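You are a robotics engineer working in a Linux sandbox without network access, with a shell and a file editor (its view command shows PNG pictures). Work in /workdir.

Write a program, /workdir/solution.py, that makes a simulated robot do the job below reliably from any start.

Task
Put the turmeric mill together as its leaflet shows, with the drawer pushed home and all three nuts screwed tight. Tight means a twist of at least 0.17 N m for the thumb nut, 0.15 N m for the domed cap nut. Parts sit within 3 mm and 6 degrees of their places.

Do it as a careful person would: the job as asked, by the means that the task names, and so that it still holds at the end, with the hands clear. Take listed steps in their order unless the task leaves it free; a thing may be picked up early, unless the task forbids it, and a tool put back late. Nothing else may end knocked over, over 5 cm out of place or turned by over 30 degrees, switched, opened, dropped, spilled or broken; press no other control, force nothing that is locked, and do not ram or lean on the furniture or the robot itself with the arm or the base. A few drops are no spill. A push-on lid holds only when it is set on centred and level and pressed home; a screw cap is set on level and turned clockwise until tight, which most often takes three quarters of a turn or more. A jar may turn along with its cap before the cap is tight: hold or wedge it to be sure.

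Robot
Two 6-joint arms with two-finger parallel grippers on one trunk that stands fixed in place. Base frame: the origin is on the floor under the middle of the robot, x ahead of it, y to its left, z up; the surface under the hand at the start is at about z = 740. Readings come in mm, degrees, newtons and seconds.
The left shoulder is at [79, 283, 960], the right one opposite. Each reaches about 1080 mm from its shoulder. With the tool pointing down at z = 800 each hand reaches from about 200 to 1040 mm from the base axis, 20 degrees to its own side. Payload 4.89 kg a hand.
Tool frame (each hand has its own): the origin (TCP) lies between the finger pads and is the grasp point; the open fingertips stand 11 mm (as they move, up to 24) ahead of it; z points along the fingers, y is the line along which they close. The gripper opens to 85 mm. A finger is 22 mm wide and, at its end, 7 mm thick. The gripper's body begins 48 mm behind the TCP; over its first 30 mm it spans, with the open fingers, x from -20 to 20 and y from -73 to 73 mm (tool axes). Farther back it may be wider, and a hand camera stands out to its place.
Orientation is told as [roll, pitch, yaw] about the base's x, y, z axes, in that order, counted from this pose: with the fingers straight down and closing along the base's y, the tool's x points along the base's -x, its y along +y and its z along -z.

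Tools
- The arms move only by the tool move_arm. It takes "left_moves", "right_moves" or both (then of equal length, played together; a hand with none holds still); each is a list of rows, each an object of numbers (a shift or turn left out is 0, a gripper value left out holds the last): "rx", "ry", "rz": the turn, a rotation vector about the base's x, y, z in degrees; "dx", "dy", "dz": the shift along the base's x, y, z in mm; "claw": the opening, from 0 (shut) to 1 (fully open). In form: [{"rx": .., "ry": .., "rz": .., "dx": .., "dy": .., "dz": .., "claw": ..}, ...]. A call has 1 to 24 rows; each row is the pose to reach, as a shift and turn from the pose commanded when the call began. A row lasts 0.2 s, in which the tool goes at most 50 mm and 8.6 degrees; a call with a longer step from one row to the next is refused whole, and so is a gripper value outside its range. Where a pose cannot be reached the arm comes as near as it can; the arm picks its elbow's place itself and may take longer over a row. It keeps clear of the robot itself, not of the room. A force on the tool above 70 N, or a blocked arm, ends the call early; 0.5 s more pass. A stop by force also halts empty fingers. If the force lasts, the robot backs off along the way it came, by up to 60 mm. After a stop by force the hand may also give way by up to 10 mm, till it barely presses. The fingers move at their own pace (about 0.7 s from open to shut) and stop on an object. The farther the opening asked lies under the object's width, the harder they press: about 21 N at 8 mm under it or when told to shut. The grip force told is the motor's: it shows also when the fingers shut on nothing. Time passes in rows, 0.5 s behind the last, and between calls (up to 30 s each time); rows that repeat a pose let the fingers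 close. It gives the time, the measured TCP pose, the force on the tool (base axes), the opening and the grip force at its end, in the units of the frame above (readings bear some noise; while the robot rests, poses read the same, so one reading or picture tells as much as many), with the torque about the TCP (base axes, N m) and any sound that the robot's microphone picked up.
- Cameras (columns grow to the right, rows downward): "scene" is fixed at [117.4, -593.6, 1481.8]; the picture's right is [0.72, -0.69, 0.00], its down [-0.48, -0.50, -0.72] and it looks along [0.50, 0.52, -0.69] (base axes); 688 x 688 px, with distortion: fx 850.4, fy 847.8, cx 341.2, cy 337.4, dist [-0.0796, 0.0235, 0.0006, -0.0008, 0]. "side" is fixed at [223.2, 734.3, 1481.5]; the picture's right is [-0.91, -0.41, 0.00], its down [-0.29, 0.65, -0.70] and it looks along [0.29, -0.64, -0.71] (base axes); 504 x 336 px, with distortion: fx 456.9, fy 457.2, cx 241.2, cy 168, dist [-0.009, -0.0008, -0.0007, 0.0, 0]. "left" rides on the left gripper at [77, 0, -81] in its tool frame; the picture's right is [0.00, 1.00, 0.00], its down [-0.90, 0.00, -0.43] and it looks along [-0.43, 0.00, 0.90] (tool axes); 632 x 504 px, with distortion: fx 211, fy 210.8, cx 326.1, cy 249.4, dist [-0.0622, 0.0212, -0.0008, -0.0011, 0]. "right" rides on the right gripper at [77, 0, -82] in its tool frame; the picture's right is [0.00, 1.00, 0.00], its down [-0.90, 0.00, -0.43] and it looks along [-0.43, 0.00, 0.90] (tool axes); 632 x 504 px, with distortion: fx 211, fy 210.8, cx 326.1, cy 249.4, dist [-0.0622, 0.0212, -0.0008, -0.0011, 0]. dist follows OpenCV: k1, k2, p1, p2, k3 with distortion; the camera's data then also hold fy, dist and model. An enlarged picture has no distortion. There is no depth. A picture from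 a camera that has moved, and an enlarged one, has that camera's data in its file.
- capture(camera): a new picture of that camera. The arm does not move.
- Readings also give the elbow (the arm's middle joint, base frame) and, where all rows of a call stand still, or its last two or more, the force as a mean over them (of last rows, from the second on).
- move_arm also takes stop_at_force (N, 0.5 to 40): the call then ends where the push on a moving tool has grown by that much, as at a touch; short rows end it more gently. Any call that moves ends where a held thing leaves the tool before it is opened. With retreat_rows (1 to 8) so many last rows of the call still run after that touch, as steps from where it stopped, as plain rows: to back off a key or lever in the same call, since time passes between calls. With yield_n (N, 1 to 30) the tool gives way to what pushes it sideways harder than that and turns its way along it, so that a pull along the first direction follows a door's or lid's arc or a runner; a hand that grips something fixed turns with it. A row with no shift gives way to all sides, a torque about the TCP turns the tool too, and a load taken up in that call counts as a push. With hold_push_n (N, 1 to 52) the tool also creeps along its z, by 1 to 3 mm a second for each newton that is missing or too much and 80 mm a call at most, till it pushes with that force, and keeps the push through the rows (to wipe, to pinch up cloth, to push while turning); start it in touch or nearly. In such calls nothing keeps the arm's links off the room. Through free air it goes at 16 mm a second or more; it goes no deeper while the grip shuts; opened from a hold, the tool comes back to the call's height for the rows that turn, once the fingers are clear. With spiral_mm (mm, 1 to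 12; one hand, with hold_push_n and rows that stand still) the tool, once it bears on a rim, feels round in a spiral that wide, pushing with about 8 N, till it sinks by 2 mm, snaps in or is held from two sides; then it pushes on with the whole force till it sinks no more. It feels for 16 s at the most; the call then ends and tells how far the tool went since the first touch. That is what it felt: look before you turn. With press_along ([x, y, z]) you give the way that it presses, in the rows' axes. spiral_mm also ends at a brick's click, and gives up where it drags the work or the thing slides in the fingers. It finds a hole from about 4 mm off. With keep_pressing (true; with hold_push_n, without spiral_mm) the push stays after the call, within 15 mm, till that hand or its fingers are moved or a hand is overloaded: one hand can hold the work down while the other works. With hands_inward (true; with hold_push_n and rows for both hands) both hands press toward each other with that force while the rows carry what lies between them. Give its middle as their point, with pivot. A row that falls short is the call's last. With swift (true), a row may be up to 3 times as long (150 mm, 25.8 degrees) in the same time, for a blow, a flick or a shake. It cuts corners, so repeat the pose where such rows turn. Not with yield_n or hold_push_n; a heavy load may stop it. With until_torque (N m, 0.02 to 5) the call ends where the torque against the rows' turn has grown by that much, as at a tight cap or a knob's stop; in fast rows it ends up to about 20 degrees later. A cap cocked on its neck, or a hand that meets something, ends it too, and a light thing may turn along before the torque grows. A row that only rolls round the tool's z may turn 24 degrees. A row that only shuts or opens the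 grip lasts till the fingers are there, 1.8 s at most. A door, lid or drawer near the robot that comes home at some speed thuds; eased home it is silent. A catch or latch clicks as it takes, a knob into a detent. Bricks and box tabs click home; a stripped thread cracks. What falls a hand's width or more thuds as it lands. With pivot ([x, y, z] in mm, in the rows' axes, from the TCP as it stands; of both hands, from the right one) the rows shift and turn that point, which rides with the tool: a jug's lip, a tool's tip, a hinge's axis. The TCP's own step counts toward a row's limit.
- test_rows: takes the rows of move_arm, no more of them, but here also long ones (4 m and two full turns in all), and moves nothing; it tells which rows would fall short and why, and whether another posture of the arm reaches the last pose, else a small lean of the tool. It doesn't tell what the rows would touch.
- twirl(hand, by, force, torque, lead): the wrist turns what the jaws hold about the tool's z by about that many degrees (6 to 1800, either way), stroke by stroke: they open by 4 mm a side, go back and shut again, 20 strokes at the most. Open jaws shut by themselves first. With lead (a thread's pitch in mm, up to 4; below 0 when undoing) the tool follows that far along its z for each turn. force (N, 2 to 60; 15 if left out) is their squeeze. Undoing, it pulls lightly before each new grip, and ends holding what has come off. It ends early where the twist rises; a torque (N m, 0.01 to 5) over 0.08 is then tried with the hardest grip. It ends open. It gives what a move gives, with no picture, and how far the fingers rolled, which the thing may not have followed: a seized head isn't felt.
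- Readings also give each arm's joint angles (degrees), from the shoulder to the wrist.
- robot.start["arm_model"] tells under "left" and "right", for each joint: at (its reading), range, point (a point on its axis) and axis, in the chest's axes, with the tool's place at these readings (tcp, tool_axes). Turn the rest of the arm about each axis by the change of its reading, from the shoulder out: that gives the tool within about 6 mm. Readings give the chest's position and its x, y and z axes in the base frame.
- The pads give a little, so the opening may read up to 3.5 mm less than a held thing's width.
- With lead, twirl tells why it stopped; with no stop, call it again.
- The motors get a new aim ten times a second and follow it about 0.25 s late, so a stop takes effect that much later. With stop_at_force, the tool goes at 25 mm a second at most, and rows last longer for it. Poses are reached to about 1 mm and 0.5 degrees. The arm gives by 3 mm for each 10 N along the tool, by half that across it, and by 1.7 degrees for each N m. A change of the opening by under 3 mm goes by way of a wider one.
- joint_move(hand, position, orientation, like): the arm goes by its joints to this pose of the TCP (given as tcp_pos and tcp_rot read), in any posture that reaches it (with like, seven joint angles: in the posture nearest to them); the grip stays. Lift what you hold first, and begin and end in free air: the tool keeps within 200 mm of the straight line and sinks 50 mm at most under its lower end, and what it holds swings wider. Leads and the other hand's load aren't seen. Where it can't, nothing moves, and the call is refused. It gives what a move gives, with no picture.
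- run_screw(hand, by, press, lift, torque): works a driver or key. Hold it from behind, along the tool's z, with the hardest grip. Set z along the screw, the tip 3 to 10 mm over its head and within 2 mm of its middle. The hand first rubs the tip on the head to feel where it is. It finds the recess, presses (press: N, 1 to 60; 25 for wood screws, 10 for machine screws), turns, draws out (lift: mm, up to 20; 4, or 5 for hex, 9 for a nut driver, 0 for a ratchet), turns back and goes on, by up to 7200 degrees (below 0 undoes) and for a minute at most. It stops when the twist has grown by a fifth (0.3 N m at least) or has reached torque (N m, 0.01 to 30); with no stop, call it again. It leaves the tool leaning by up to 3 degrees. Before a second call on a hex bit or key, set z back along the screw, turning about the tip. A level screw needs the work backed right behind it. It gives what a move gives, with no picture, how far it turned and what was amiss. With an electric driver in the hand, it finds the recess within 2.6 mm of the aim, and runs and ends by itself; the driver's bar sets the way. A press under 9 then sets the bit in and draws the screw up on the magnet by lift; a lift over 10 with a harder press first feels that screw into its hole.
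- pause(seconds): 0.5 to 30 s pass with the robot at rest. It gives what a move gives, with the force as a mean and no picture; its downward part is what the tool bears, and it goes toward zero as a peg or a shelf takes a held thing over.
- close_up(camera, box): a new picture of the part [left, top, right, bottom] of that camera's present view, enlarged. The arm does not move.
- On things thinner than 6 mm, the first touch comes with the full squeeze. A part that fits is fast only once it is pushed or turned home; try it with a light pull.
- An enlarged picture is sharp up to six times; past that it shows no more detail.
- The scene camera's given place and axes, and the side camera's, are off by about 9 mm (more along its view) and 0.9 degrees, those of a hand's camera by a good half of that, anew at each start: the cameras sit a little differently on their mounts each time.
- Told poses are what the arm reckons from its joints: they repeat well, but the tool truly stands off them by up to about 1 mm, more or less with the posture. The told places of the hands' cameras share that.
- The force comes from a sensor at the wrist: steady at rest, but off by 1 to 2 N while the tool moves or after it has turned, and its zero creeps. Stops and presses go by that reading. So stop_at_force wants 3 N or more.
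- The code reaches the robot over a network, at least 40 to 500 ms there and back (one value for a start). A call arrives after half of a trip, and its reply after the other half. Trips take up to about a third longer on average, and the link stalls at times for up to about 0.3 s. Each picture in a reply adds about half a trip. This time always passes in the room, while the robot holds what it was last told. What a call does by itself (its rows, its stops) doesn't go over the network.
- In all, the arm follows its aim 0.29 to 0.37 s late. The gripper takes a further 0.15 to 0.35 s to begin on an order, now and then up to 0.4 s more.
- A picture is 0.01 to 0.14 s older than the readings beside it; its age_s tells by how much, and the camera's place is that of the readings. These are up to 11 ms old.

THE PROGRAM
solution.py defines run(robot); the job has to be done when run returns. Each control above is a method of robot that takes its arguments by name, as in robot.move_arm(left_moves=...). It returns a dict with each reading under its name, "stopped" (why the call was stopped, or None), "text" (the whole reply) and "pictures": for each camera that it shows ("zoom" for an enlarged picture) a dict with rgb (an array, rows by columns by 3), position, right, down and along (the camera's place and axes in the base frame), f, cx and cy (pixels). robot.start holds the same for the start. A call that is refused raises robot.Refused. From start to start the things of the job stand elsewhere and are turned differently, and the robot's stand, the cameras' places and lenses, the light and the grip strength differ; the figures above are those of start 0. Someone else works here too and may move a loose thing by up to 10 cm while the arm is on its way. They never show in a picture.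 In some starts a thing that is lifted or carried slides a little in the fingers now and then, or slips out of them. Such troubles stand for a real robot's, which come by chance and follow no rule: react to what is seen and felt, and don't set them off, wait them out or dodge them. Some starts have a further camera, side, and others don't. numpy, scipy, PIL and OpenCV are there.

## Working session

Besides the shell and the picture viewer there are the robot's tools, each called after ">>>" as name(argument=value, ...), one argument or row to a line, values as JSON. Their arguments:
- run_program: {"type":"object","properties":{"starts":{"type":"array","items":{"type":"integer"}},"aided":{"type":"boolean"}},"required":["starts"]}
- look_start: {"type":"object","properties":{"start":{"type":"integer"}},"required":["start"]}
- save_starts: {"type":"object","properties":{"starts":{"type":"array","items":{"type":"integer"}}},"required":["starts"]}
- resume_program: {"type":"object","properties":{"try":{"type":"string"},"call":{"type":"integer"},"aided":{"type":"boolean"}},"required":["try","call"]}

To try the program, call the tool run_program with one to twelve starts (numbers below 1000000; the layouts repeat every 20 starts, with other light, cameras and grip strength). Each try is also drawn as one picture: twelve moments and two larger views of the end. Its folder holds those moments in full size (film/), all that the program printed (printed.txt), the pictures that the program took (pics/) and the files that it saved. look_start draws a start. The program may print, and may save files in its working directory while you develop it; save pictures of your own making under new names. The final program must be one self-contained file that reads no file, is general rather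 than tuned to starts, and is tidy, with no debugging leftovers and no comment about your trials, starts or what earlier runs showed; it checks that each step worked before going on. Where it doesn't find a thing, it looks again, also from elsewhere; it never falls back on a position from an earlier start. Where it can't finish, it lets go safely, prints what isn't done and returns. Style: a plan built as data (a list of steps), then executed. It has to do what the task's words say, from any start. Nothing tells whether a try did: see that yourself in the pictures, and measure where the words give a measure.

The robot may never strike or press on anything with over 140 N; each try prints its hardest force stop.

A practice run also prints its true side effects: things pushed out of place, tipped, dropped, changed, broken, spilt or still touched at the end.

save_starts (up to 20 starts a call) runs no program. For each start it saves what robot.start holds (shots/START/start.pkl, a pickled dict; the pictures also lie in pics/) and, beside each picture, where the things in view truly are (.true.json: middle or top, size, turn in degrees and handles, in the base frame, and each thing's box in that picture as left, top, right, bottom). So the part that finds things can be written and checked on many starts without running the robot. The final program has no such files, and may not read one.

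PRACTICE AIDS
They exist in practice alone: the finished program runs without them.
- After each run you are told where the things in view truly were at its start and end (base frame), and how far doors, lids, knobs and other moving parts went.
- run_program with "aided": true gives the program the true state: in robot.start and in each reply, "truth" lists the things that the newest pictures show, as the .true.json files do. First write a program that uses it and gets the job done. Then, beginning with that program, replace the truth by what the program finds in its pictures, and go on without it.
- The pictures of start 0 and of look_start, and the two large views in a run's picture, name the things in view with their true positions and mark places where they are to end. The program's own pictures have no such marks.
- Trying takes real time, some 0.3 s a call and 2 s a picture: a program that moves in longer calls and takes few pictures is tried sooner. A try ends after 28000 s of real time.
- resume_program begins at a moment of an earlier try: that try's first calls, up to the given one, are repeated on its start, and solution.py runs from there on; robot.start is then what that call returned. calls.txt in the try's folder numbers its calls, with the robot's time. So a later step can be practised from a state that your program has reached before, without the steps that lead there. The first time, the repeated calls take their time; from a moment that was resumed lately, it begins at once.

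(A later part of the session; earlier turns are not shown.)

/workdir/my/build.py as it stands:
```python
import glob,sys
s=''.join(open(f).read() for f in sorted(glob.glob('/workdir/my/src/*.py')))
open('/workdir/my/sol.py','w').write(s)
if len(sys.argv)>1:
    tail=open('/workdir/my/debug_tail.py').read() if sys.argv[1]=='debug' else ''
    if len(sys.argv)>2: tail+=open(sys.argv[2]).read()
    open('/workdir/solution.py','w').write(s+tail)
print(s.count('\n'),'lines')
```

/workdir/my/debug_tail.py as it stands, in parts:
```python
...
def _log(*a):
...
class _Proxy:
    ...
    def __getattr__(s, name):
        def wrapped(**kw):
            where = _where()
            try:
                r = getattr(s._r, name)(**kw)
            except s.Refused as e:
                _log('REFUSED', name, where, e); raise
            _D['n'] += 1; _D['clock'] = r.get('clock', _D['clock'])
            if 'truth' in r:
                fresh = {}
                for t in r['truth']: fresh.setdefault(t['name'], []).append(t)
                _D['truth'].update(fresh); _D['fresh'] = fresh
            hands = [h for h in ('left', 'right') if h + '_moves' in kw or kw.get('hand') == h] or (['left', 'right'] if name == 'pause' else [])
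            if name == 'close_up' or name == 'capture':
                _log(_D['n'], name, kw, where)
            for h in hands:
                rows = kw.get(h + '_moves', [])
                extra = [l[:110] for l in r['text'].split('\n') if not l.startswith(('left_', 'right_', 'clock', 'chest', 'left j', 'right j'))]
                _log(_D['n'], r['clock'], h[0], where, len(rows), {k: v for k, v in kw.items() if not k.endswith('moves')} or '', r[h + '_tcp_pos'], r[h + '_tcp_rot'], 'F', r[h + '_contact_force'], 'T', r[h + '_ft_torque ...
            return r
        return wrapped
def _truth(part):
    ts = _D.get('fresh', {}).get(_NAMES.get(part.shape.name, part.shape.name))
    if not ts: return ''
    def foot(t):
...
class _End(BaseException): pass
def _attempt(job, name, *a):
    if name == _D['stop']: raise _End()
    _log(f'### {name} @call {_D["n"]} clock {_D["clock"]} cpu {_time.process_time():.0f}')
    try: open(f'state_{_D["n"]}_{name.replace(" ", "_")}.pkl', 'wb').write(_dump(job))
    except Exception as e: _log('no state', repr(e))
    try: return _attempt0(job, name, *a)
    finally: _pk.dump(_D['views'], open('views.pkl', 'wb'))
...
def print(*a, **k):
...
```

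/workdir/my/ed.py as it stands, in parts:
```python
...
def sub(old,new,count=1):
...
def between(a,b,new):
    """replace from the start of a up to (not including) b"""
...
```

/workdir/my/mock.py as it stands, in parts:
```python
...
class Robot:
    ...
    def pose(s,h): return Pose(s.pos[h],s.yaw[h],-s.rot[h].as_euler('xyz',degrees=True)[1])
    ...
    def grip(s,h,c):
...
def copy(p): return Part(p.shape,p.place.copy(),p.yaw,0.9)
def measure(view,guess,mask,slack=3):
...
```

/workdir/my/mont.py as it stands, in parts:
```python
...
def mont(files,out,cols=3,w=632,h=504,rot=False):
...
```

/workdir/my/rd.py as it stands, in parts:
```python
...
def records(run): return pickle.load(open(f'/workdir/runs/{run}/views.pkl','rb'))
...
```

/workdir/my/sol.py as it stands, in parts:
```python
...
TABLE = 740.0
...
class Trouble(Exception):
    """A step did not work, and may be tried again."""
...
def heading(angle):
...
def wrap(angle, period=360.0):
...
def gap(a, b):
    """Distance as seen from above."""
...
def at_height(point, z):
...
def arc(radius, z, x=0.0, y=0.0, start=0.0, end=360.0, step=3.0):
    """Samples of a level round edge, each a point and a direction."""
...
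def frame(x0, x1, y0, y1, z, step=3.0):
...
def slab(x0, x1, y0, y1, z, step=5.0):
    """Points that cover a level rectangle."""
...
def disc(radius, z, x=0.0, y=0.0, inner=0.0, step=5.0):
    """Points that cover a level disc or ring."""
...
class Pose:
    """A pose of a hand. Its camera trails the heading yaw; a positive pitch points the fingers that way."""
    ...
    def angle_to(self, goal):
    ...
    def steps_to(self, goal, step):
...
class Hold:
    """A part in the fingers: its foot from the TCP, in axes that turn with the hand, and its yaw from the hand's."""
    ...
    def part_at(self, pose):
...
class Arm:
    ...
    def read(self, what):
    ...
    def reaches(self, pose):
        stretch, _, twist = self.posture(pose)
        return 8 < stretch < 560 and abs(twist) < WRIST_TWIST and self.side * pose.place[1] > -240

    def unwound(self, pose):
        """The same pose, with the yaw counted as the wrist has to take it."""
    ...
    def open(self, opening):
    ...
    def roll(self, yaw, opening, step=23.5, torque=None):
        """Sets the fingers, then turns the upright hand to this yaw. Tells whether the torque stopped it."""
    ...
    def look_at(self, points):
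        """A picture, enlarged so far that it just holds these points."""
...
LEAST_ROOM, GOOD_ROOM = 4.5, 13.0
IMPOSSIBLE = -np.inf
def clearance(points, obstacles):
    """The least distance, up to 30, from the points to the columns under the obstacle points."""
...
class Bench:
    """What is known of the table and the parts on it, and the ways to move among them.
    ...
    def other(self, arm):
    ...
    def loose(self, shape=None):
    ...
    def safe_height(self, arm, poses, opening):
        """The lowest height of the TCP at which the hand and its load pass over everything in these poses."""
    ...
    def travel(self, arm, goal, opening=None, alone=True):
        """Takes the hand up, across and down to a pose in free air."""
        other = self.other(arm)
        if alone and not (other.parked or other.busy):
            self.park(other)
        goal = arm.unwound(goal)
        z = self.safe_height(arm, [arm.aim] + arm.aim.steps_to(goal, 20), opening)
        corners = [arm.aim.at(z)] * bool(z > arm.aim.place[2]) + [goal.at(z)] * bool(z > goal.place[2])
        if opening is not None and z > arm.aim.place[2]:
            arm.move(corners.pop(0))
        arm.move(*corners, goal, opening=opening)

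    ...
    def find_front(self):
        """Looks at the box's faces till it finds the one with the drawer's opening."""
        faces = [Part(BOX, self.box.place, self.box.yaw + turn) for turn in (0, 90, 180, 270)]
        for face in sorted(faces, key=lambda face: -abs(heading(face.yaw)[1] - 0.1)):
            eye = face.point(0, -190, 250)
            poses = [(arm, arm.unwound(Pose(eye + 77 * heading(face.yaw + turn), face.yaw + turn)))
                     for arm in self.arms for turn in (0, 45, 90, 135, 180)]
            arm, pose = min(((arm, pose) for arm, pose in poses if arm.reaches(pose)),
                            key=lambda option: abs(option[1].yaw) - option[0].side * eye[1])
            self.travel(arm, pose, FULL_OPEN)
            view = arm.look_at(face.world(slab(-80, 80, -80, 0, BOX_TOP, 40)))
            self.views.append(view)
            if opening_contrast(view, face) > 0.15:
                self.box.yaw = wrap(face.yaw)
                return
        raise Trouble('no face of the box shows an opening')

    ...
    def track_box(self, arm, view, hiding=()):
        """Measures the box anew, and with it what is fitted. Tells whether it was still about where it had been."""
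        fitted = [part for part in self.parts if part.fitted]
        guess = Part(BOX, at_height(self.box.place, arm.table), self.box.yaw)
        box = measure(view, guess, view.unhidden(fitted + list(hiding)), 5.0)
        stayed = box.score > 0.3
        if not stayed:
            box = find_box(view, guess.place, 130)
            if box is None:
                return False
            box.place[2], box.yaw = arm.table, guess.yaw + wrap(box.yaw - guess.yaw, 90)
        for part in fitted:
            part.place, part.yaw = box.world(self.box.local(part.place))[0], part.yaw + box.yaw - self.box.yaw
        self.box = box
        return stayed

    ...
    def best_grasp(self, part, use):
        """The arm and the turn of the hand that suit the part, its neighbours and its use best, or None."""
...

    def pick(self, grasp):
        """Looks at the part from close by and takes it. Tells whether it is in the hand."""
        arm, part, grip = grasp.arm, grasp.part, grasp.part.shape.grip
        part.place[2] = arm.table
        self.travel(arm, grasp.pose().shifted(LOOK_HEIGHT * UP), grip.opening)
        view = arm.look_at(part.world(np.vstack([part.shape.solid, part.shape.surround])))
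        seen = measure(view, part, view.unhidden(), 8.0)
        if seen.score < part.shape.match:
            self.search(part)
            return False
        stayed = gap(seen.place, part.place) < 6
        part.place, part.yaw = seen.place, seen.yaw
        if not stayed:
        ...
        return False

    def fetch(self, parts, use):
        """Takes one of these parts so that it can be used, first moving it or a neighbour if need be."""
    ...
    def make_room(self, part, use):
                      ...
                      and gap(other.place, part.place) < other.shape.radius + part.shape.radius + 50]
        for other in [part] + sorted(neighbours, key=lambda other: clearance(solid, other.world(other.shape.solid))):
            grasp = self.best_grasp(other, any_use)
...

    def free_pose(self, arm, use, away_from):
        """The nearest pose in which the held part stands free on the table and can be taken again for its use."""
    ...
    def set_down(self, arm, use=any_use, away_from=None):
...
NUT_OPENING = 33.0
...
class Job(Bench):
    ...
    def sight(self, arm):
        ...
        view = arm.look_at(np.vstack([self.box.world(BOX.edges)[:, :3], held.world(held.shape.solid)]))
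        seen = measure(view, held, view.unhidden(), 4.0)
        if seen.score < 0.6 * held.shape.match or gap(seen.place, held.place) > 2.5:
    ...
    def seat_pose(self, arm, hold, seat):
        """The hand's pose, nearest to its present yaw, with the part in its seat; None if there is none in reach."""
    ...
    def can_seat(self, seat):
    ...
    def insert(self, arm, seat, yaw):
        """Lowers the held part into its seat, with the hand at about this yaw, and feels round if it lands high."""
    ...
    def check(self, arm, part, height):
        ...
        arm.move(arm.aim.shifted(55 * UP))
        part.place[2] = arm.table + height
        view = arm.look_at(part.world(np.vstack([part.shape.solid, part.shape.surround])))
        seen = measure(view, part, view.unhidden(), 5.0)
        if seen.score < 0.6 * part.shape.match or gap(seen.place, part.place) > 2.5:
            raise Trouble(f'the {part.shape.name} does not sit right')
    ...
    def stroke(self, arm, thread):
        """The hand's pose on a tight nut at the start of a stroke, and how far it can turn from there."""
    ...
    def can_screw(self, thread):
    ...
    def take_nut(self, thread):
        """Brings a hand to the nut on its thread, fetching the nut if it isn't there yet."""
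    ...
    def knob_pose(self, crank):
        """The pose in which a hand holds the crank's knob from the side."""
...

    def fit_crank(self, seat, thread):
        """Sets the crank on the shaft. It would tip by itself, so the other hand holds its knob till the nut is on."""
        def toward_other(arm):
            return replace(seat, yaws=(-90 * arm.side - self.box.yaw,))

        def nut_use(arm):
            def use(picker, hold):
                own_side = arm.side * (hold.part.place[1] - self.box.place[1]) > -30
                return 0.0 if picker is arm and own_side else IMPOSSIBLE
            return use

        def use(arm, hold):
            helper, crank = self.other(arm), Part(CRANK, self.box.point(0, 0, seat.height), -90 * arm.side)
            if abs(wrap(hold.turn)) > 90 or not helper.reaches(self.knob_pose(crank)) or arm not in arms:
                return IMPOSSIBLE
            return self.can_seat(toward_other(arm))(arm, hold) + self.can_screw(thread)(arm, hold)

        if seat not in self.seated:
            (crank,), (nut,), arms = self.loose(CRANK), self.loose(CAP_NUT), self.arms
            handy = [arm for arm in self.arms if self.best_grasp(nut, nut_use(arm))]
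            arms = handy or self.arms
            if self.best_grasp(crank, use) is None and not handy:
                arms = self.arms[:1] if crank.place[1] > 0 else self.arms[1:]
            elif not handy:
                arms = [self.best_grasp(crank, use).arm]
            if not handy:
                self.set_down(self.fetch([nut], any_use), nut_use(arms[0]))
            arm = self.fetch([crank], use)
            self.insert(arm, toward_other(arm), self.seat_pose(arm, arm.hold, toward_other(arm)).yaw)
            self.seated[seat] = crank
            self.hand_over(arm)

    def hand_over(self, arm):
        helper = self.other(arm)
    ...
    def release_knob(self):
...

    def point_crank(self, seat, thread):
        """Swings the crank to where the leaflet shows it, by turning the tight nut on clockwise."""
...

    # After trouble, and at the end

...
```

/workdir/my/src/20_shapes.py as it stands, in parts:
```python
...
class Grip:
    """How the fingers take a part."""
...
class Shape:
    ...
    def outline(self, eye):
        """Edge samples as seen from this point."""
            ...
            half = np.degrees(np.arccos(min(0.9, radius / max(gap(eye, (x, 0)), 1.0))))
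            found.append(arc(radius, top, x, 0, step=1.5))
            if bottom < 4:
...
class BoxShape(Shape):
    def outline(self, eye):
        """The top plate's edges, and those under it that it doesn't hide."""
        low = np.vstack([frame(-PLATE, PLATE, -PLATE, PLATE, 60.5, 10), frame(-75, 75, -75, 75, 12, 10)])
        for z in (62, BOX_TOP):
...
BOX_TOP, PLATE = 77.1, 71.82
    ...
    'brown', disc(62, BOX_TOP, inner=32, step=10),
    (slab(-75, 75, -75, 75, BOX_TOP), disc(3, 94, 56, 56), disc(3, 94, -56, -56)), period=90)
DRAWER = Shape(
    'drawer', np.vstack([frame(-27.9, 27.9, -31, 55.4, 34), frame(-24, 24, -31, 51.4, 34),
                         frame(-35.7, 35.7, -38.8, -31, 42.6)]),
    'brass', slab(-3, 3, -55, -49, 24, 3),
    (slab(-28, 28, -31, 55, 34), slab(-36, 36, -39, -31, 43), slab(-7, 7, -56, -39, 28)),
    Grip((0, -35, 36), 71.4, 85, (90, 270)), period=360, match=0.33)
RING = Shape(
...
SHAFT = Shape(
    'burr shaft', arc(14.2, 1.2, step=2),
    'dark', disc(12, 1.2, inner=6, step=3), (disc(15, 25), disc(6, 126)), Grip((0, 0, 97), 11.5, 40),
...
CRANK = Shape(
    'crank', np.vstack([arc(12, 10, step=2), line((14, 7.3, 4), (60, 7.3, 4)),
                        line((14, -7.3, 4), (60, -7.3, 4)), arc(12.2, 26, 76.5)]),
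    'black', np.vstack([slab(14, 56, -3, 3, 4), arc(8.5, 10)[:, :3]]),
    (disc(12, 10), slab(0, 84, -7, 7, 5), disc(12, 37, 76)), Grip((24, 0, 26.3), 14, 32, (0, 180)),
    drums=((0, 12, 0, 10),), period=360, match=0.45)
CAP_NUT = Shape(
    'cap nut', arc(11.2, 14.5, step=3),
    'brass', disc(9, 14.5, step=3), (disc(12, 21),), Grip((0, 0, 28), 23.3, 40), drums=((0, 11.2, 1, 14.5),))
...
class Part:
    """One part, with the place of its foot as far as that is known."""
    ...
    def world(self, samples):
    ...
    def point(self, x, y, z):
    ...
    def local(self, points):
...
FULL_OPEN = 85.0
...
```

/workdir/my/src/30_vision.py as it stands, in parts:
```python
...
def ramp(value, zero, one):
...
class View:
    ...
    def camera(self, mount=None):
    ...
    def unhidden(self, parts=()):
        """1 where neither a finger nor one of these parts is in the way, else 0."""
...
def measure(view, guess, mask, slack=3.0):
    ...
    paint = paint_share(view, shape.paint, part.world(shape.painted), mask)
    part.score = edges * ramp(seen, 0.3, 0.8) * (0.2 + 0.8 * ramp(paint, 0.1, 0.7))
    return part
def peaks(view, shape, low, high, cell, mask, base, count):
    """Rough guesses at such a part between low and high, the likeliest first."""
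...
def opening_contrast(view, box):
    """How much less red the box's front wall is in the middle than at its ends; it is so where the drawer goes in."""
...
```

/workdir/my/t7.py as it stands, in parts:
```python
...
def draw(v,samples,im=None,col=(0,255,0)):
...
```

View /workdir/my/a.jpg

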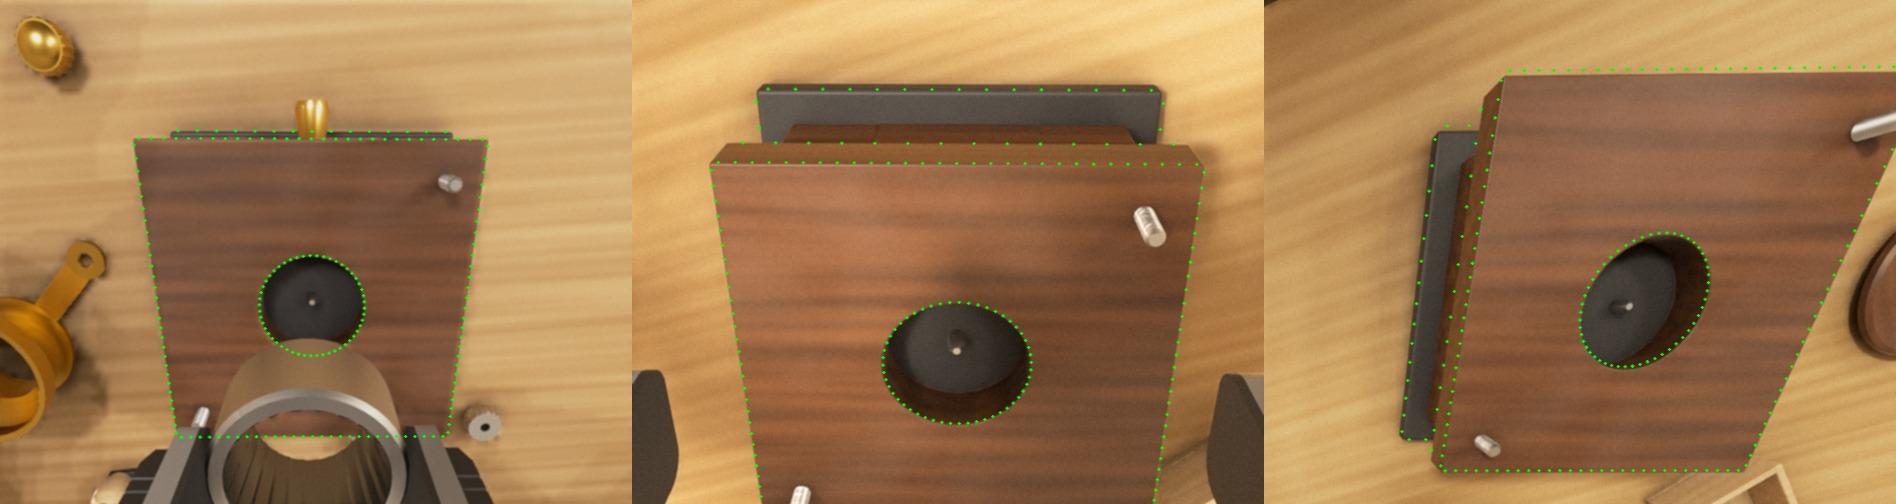

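```bash
cd /workdir/my; python3 - <<'EOF'
from ed import *
sub("frame(-PLATE, PLATE, -PLATE, PLATE, 60.5, 10), frame(-75, 75, -75, 75, 12, 10)])","frame(-half, half, -half, half, z, 10) for half, z in ((PLATE, 60.5), (75, 12), (75, 0))])")
sub("opening_contrast(view, face) > 0.15","opening_contrast(view, face) > 0.08")
sub("ramp(seen, 0.3, 0.8)","ramp(seen, 0.2, 0.6)")
sub("view.unhidden(fitted + list(hiding)), 5.0)","view.unhidden([part for part in fitted if part.shape is not DRAWER] + list(hiding)), 4.0)")
sub("8 < stretch < 560","8 < stretch < 620")
sub("""        goal = arm.unwound(goal)
        z = self.safe_height(arm, [arm.aim] + arm.aim.steps_to(goal, 20), opening)
""","""        goal = arm.unwound(goal)
        z = self.safe_height(arm, [arm.aim] + arm.aim.steps_to(goal, 20), opening)
        if gap(arm.aim.place, goal.place) < 5 and arm.aim.angle_to(goal) < 3 and opening in (None, arm.opening):
            z = TABLE
""")
between("    def fit_crank(self, seat, thread):","    def hand_over",'''    def fit_crank(self, seat, thread):
        """Sets the crank on the shaft. It would tip by itself, so the other hand holds its knob till the nut is on."""
        def toward_helper(arm):
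            return replace(seat, yaws=(-90 * arm.side - self.box.yaw,))

        def crank_use(worker):
            knob = self.knob_pose(Part(CRANK, self.box.point(0, 0, seat.height), -90 * worker.side))

            def use(arm, hold):
                if arm is not worker or abs(wrap(hold.turn)) > 90 or not self.other(arm).reaches(knob):
                    return IMPOSSIBLE
                return self.can_seat(toward_helper(arm))(arm, hold) + self.can_screw(thread)(arm, hold)
            return use

        def nut_use(worker):
            def use(arm, hold):
                own_side = arm.side * (hold.part.place[1] - self.box.place[1]) > -30
                return 0.0 if arm is worker and own_side else IMPOSSIBLE
            return use

        def fitness(arm):
            able = crank_use(arm)(arm, Hold(crank, -np.array(CRANK.grip.spot), 0))
            return able + 30 * self.handy(crank, crank_use(arm)) + 20 * self.handy(nut, nut_use(arm))

        (crank,), (nut,) = self.loose(CRANK), self.loose(CAP_NUT)
        arm = max(self.arms, key=fitness)
        if not self.handy(nut, nut_use(arm)):
            self.set_down(self.fetch([nut], any_use), nut_use(arm))
        self.fetch([crank], crank_use(arm))
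        self.insert(arm, seat, self.seat_pose(arm, arm.hold, toward_helper(arm)).yaw)
        self.hand_over(arm)

''')
sub("    def pick(self, grasp):",'''    def handy(self, part, use):
        grasp = self.best_grasp(part, use)
        return grasp is not None and grasp.room >= LEAST_ROOM

    def pick(self, grasp):''')
EOF
python3 build.py; cat > mock_extra.py <<'EOF'
import os
if os.environ.get('G'):
    _bg=Bench.best_grasp
    def bg(s,p,u):
        g=_bg(s,p,u); print('    best_grasp',p.shape.name,p.place.round(),round(p.yaw),g and (g.arm.name,g.turn,round(g.room,1))); return g
    Bench.best_grasp=bg
EOF
OMP_NUM_THREADS=1 python3 mock.py 6 | cut -c1-300; G=1 OMP_NUM_THREADS=1 python3 mock.py -v 16 | head -20 | cut -c1-200
```

```text
1555 lines
== 6 The mill is put together.
   clock 653 calls 334 picks 11 cpu 5 {'screw the firs|hand-hopper': (3.5, 151), 'screw the seco|hand-hopper': (3.5, 219), 'put the crank |hand-collar': (3.8, 273)}
== 16 find the box: 16s cpu 0.0 call 10
calibrate the cameras: 23s cpu 0.1 call 22
find the front of the box: 3s cpu 0.0 call 24
find the parts: 0s cpu 0.0 call 24
    best_grasp collar [419. 162. 740.] -64 ('left', 50, 30.0)
   grip left collar [419. 162. 740.] yaw -14
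    best_grasp collar [390. 199. 740.] -64 ('left', 50, 30.0)
   release collar [390. 199. 740.] -64
    best_grasp drawer [518. 280. 740.] 87 None
    best_grasp drawer [518. 280. 740.] 87 ('left', 270, 2.1)
Could not slide the drawer in: the drawer is out of reach.
    best_grasp drawer [518. 280. 740.] 87 None
    best_grasp drawer [518. 280. 740.] 87 ('left', 270, 2.1)
Could not slide the drawer in: the drawer is out of reach.
    best_grasp drawer [518. 280. 740.] 87 None
    best_grasp drawer [518. 280. 740.] 87 ('left', 270, 2.1)
Could not slide the drawer in: the drawer is out of reach.
    best_grasp drawer [518. 280. 740.] 87 None
    best_grasp drawer [518. 280. 740.] 87 ('left', 270, 2.1)
Could not slide the drawer in: the drawer is out of reach.
```

```bash
cd /workdir/my; python3 - <<'EOF'
from ed import *
sub("Grip((0, -35, 36), 71.4, 85, (90, 270))","Grip((0, -35, 36), 71.4, 81, (90, 270))")
between("        for other in [part] + sorted(neighbours","    def free_pose",'''        neighbours.sort(key=lambda other: clearance(solid, other.world(other.shape.solid)))
        grasps = [grasp for grasp in (self.best_grasp(other, any_use) for other in [part] + neighbours) if grasp]
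        grasp = max(grasps, key=lambda grasp: min(grasp.room, LEAST_ROOM), default=None)
        if grasp is None or grasp.room < 1:
            return False
        if self.pick(grasp):
            self.set_down(grasp.arm, use if grasp.part is part else any_use, away_from=part.place)
        return True

''')
between("    def point_crank(self, seat, thread):","    # After trouble",'''    def measure_crank(self, arm, crank):
        """Looks down on the fitted crank and notes which way it points."""
        poses = [arm.unwound(Pose(self.box.point(0, 0, 270), crank.yaw + turn)) for turn in (90, -90, 60, -60)]
        self.travel(arm, min(filter(arm.reaches, poses), key=lambda pose: abs(pose.yaw - arm.aim.yaw)), FULL_OPEN)
        view = arm.look_at(crank.world(disc(CRANK.radius, 20, step=30)))
        mask = view.unhidden()
        guesses = peaks(view, CRANK, crank.place[:2] - 4, crank.place[:2] + 4, 1.5, mask, crank.place[2], 1)
        seen = measure(view, next(guesses, crank), mask)
        if seen.score < 0.6 * CRANK.match or gap(seen.place, self.box.place) > 3:
            raise Trouble('the crank does not sit right')
        crank.place, crank.yaw = seen.place, seen.yaw

    def point_crank(self, seat, thread):
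        """Swings the crank to where the leaflet shows it, by turning the tight nut on clockwise."""
        self.release_knob()
        crank, arm = self.seated[seat], min(self.arms, key=lambda arm: arm.parked)
        for _ in range(6):
            self.measure_crank(arm, crank)
            miss = wrap(crank.yaw - self.box.yaw)
            if abs(miss) < 2:
                return
            arm, _ = self.take_nut(thread)
            swing = min(miss % 360, self.stroke(arm, thread)[1])
            arm.roll(arm.aim.yaw - swing, 0, max(swing / 20, 4.0))
            arm.open(NUT_OPENING)
            crank.yaw -= swing
        raise Trouble('the crank does not point the right way')

''')
EOF
python3 build.py; (OMP_NUM_THREADS=1 timeout 550 python3 mock.py 0 1 2 3 4 5 6 7 8 9 > o1 2>&1 &) ; cat >> mock_extra.py <<'EOF'
sol.peaks=lambda v,sh,*a:iter([copy([p for p in R.parts if p.shape is sh][0])])
EOF
OMP_NUM_THREADS=1 timeout 550 python3 mock.py 10 11 12 13 14 15 16 17 18 19 > o2 2>&1; cat o2 | sed -E "s/'(set the ring b\|hand-box|screw the (firs|seco)\|hand-hopper|put the crank \|hand-collar)': \([0-9.]+, [0-9]+\),? ?//g" | cut -c1-300
```

```text
1563 lines
== 10 The mill is put together.
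   clock 655 calls 334 picks 11 cpu 5 {}
== 11 The mill is put together.
   clock 626 calls 322 picks 10 cpu 5 {}
== 12 The mill is put together.
   clock 613 calls 315 picks 10 cpu 5 {}
== 13 The mill is put together.
   clock 662 calls 336 picks 11 cpu 5 {}
== 14 The mill is put together.
   clock 663 calls 330 picks 10 cpu 5 {}
== 15 The mill is put together.
   clock 664 calls 336 picks 10 cpu 5 {}
== 16 Could not slide the drawer in: the drawer is out of reach.
Could not slide the drawer in: the drawer is out of reach.
Could not slide the drawer in: the drawer is out of reach.
Could not slide the drawer in: the drawer is out of reach.
Not done: slide the drawer in; push the drawer home; set the ring burr in; stand the burr shaft in it; set the hopper on its studs; screw the first thumb nut tight; screw the second thumb nut tight; put the lid on; put the collar on; put the crank on; screw the cap nut tight; point the crank as the 
   clock 70 calls 42 picks 1 cpu 0 {}
== 17 The mill is put together.
   clock 645 calls 327 picks 10 cpu 7 {}
== 18 The mill is put together.
   clock 657 calls 333 picks 11 cpu 5 {}
== 19 The mill is put together.
   clock 639 calls 324 picks 10 cpu 5 {}
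```

```bash
cd /workdir/my; grep -A14 "== 16" truth.txt | cut -c1-120; G=1 OMP_NUM_THREADS=1 python3 mock.py -v 16 | sed -n 8,12p | cut -c1-200
```

```text
== 16 [603.5, 265.9, 1058.1] [650.1, -224.5, 1025.5] [-0.0, 0.0, 960.1] [ 192.5 -368.4 1619.2] 615.7 (688, 688, 3) 211.0
    bearing ring [775.0, -415.0, 746.0] [56.0, 56.0, 12.0] -90.0 0 [740.0, 752.0]
    burr shaft [748.0, 202.0, 803.0] [30.0, 28.0, 126.0] -75.0 0 [740.0, 866.0]
    carousel foot [640.0, -540.0, 815.0] [150.0, 150.0, 150.0] -90.0 0 [740.0, 889.0]
    column sleeve [772.0, -492.0, 764.0] [28.0, 27.0, 49.0] -90.0 0 [740.0, 789.0]
    day turntable [640.0, -325.0, 767.0] [212.0, 212.0, 54.0] -90.0 0 [740.0, 794.0]
    domed cap nut [469.0, -253.0, 750.0] [24.0, 23.0, 21.0] -9.0 0 [740.0, 761.0]
    grind collar [419.0, 162.0, 746.0] [40.0, 38.0, 13.0] -64.0 0 [740.0, 753.0]
    hopper lid [720.0, 417.0, 753.0] [82.0, 82.0, 26.0] 53.0 0 [740.0, 766.0]
    mill box [619.0, 119.0, 787.0] [150.0, 150.0, 94.0] -101.0 0 [740.0, 834.0]
    mill crank [751.0, -84.0, 758.0] [101.0, 24.0, 37.0] -85.0 0 [740.0, 777.0]
    mill drawer [518.0, 280.0, 761.0] [72.0, 112.0, 43.0] 87.0 0 [740.0, 783.0]
    mill hopper [606.0, -97.0, 766.0] [135.0, 135.0, 52.0] -115.0 0 [740.0, 792.0]
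    mill leaflet [900.0, 115.0, 873.0] [420.0, 193.0, 265.0] -85.0 0 [740.0, 1005.0]
    ring burr [716.0, 282.0, 755.0] [48.0, 48.0, 30.0] 18.0 0 [740.0, 770.0]
   release collar [390. 199. 740.] -64
    best_grasp drawer [518. 280. 740.] 87 None
    best_grasp drawer [518. 280. 740.] 87 ('left', 270, 0.6)
Could not slide the drawer in: the drawer is out of reach.
    best_grasp drawer [518. 280. 740.] 87 None
```

```bash
cd /workdir/my; python3 - <<'EOF'
from ed import *
sub("(slab(-75, 75, -75, 75, BOX_TOP), disc(3, 94, 56, 56), disc(3, 94, -56, -56)), period=90)","(slab(-72, 72, -72, 72, BOX_TOP), frame(-75, 75, -75, 75, 12, 5)[:, :3], disc(3, 94, 56, 56), disc(3, 94, -56, -56)),\n    period=90)")
EOF
python3 build.py debug; OMP_NUM_THREADS=1 python3 mock.py 16 | cut -c1-300; sed -n 1,30p t4.py
```

```text
1564 lines
== 16 The mill is put together.
   clock 666 calls 342 picks 12 cpu 5 {'slide the draw|hand-box': (3.9, 38), 'screw the firs|hand-hopper': (3.5, 161), 'screw the seco|hand-hopper': (3.5, 227), 'put the crank |hand-collar': (3.6, 279)}
from data import *
from mont import mont
R={}; ims=[]
for s in STARTS:
    V,T=load(s)
    for n,v in V.items():
        k=n.split('_')[1][:-1].replace('-',' ')
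        if k in SH:
            t=min([t for t in T if t.shape is SH[k]],key=lambda t:gap(t.place,v.tcp))
            t0=time.time(); p=measure(v,t,v.unhidden()); dt=time.time()-t0
            d=v.tool.T@(p.place-t.place); R.setdefault(k,[]).append([d[0],d[1],wrap(p.yaw-t.yaw),p.score,dt])
            if s==5 or (s==13 and k in('burr shaft','mill crank')): ims.append(draw(v,p.world(p.shape.outline(p.local(v.camera()[0])))))
for k,r in R.items(): r=np.array(r); print(f'{k:14s}',len(r),'mean',r.mean(0),'sd',r.std(0)[:3],'minscore',r[:,3].min().round(2))
mont(ims,'a.jpg',3,rot=True)
```

```bash
cd /workdir/my; python3 t4.py; cat > t9.py <<'EOF'
# replay all top-level measure calls of runs with the present code
from t7 import *
import sol
SHP={s.name:s for s in vars(sol).values() if isinstance(s,Shape)}
NM={'box': 'mill box', 'drawer': 'mill drawer', 'hopper': 'mill hopper', 'lid': 'hopper lid', 'collar': 'grind collar', 'crank': 'mill crank', 'cap nut': 'domed cap nut'}
def tru(v,p):
    ts=(v.truth or {}).get(NM.get(p.shape.name,p.shape.name))
    if not ts: return None
    return min([at_height(t['centre'],t['foot_top_z'][0])-(38.5*heading(t['yaw']) if p.shape is CRANK else 0) for t in ts],key=lambda q:gap(q,p.place))
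if __name__=='__main__':
  for run in sys.argv[2:]:
    for n in sorted({r[0] for r in records(run)}):
        v=view(run,n,False)
        for name,place,yaw,where in v.guesses:
            if name==sys.argv[1]:
                v=view(run,n); p=measure(v,Part(SHP[name],place+[0,0,.9],yaw),v.unhidden(),8 if 'pick' in where else 4); t=tru(v,p)
                print(run,n,where[:20],round(p.score,2),None if t is None else (p.place-t).round(1))
EOF
python3 t9.py 'burr shaft' 015_start0 015_start1 015_start15
```

```text
hopper lid     8 mean [-0.02  0.2   0.    0.97  0.05] sd [0.47 0.61 0.  ] minscore 0.95
mill drawer    8 mean [0.17 0.29 0.13 0.81 0.06] sd [0.75 0.58 0.37] minscore 0.7
thumb nut      16 mean [-0.11  0.23  0.    0.99  0.03] sd [0.54 0.89 0.  ] minscore 0.96
ring burr      8 mean [-0.12  0.    0.    0.91  0.04] sd [0.59 0.51 0.  ] minscore 0.87
burr shaft     8 mean [-0.46  0.01 -0.    0.8   0.05] sd [0.49 0.53 0.  ] minscore 0.74
grind collar   8 mean [-0.3   0.18  0.    0.96  0.04] sd [0.34 0.62 0.  ] minscore 0.94
domed cap nut  8 mean [-0.67  0.05 -0.    0.84  0.04] sd [0.6 0.8 0. ] minscore 0.72
mill hopper    8 mean [-0.13  0.28 -0.04  0.93  0.07] sd [0.73 0.59 0.21] minscore 0.91
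mill crank     8 mean [-0.26  0.48 -0.03  0.85  0.12] sd [0.46 0.74 0.41] minscore 0.81
015_start0 74 pick<fetch<fit 0.73 [ 0.4  0.5 -0.4]
015_start0 79 sight<insert<fit 0.66 [ 0.4  0.1 -0.7]
015_start0 85 pick<fetch<fit 0.8 [ 0.4  0.5 -0.4]
015_start0 90 sight<insert<fit 0.56 [ 0.  -0.3  0.2]
015_start0 96 pick<fetch<fit 0.79 [ 0.2 -0.2 -0.4]
015_start0 101 sight<insert<fit 0.52 [ 5.5  0.  -0.4]
015_start0 107 pick<fetch<fit 0.79 [ 0.1 -0.1 -0.4]
015_start0 112 sight<insert<fit 0.53 [ 5.3 -0.4 -0.9]
015_start1 137 pick<fetch<fit 0.72 [ 0.   0.2 -0.3]
015_start1 142 sight<insert<fit 0.43 [-3.2  3.9  0.3]
015_start1 147 check<fit 0.67 [ 3.   0.2 -0.3]
015_start15 79 pick<fetch<fit 0.67 [ 0.4 -0.6  0.4]
015_start15 84 sight<insert<fit 0.4 [ 1.2 -4.5  0.7]
015_start15 90 pick<fetch<fit 0.6 [ 0.6 -0.8  0.4]
015_start15 95 sight<insert<fit 0.43 [ 2.4 -3.9  0.8]
015_start15 101 pick<fetch<fit 0.58 [ 0.3 -0.1  0.4]
015_start15 106 sight<insert<fit 0.4 [ 1.8 -4.2  0.4]
015_start15 112 pick<fetch<fit 0.6 [ 0.5 -0.3  0.4]
015_start15 117 sight<insert<fit 0.42 [ 1.5 -3.9  0.4]
```

```bash
cd /workdir/my; cat > t10.py <<'EOF'
from t9 import *
L=[]
for s in sys.argv[1:]:
    run,cs=s.split(':')
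    for c in cs.split(','):
        v=view(run,int(c))
        for name,place,yaw,where in v.guesses[:1]:
            m=v.unhidden(); p=measure(v,Part(SHP[name],place,yaw),m,8 if 'pick' in where else 4)
            im=v.rgb[:,:,::-1].copy(); im[m==0]=(im[m==0]*.6+[80,0,0]).astype(np.uint8)
            g=Part(SHP[name],place,yaw); im=draw(v,g.world(g.shape.outline(g.local(v.camera()[0]))),im,(0,0,255))
            im=draw(v,p.world(p.shape.outline(p.local(v.camera()[0]))),im); cv2.putText(im,f'{run}:{c} {p.score:.2f}',(4,20),0,0.7,(255,0,0),2); L.append(im)
mont(L,'a.jpg',3)
EOF
python3 t10.py 015_start0:101 015_start1:142,147
```

```text
(no output)
```

View /workdir/my/a.jpg

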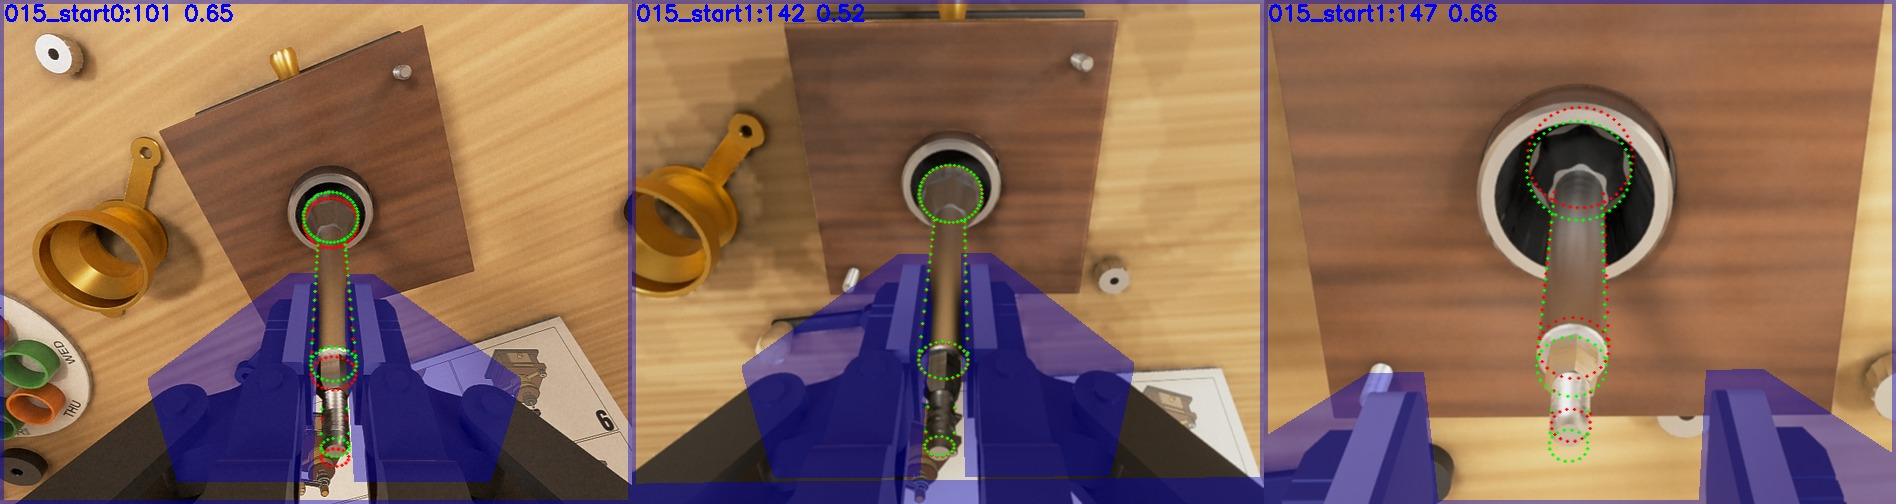

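```bash
cd /workdir/my; python3 - <<'EOF'
from ed import *
sub("'burr shaft', arc(14.2, 1.2, step=2),","'burr shaft', arc(14.2, 1.2, step=3),")
sub("found.append(arc(radius, top, x, 0, step=1.5))","found.append(arc(radius, top, x, 0, step=max(radius / 8, 0.7)))")
sub("seen = measure(view, held, view.unhidden(), 4.0)","seen = measure(view, held, view.unhidden(), 2.4)")
sub("""        part.place[2] = arm.table + height
        view = arm.look_at(part.world(np.vstack([part.shape.solid, part.shape.surround])))
        seen = measure(view, part, view.unhidden(), 5.0)
""","""        part.place[2] = arm.table + height
        view = arm.look_at(part.world(np.vstack([part.shape.solid, part.shape.surround])))
        seen = measure(view, part, view.unhidden(), 1.8)
""")
s=open('debug_tail.py').read()
s=s.replace("""'STOP' if r['stopped'] else '', extra or '')
""","""'STOP' if r['stopped'] else '', extra or '')
                arm = _D.get('job') and _D['job'].arms[h == 'right']
                if arm and arm.hold and 'truth' in r:
                    e = _truth(arm.hold.part_at(Pose(np.array(r[h + '_tcp_pos']), r[h + '_tcp_rot'][2])))
                    if e: _log('      held', e)
""").replace("""    if name == _D['stop']: raise _End()
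""","""    _D['job'] = job
    if name == _D['stop']: raise _End()
""")
open('debug_tail.py','w').write(s)
EOF
python3 build.py debug; python3 t9.py 'burr shaft' 015_start0 015_start1 015_start15 | grep -v sight
```

```text
1564 lines
015_start0 74 pick<fetch<fit 0.77 [ 0.3  0.5 -0.4]
015_start0 85 pick<fetch<fit 0.82 [ 0.3  0.5 -0.4]
015_start0 96 pick<fetch<fit 0.81 [ 0.2 -0.2 -0.4]
015_start0 107 pick<fetch<fit 0.81 [ 0.1 -0.1 -0.4]
015_start1 137 pick<fetch<fit 0.76 [ 0.2  0.1 -0.3]
015_start1 147 check<fit 0.75 [ 0.3  0.7 -0.3]
015_start15 79 pick<fetch<fit 0.72 [ 0.3 -0.5  0.4]
015_start15 90 pick<fetch<fit 0.62 [ 0.6 -0.7  0.4]
015_start15 101 pick<fetch<fit 0.61 [0.3 0.  0.4]
015_start15 112 pick<fetch<fit 0.62 [ 0.5 -0.2  0.4]
```

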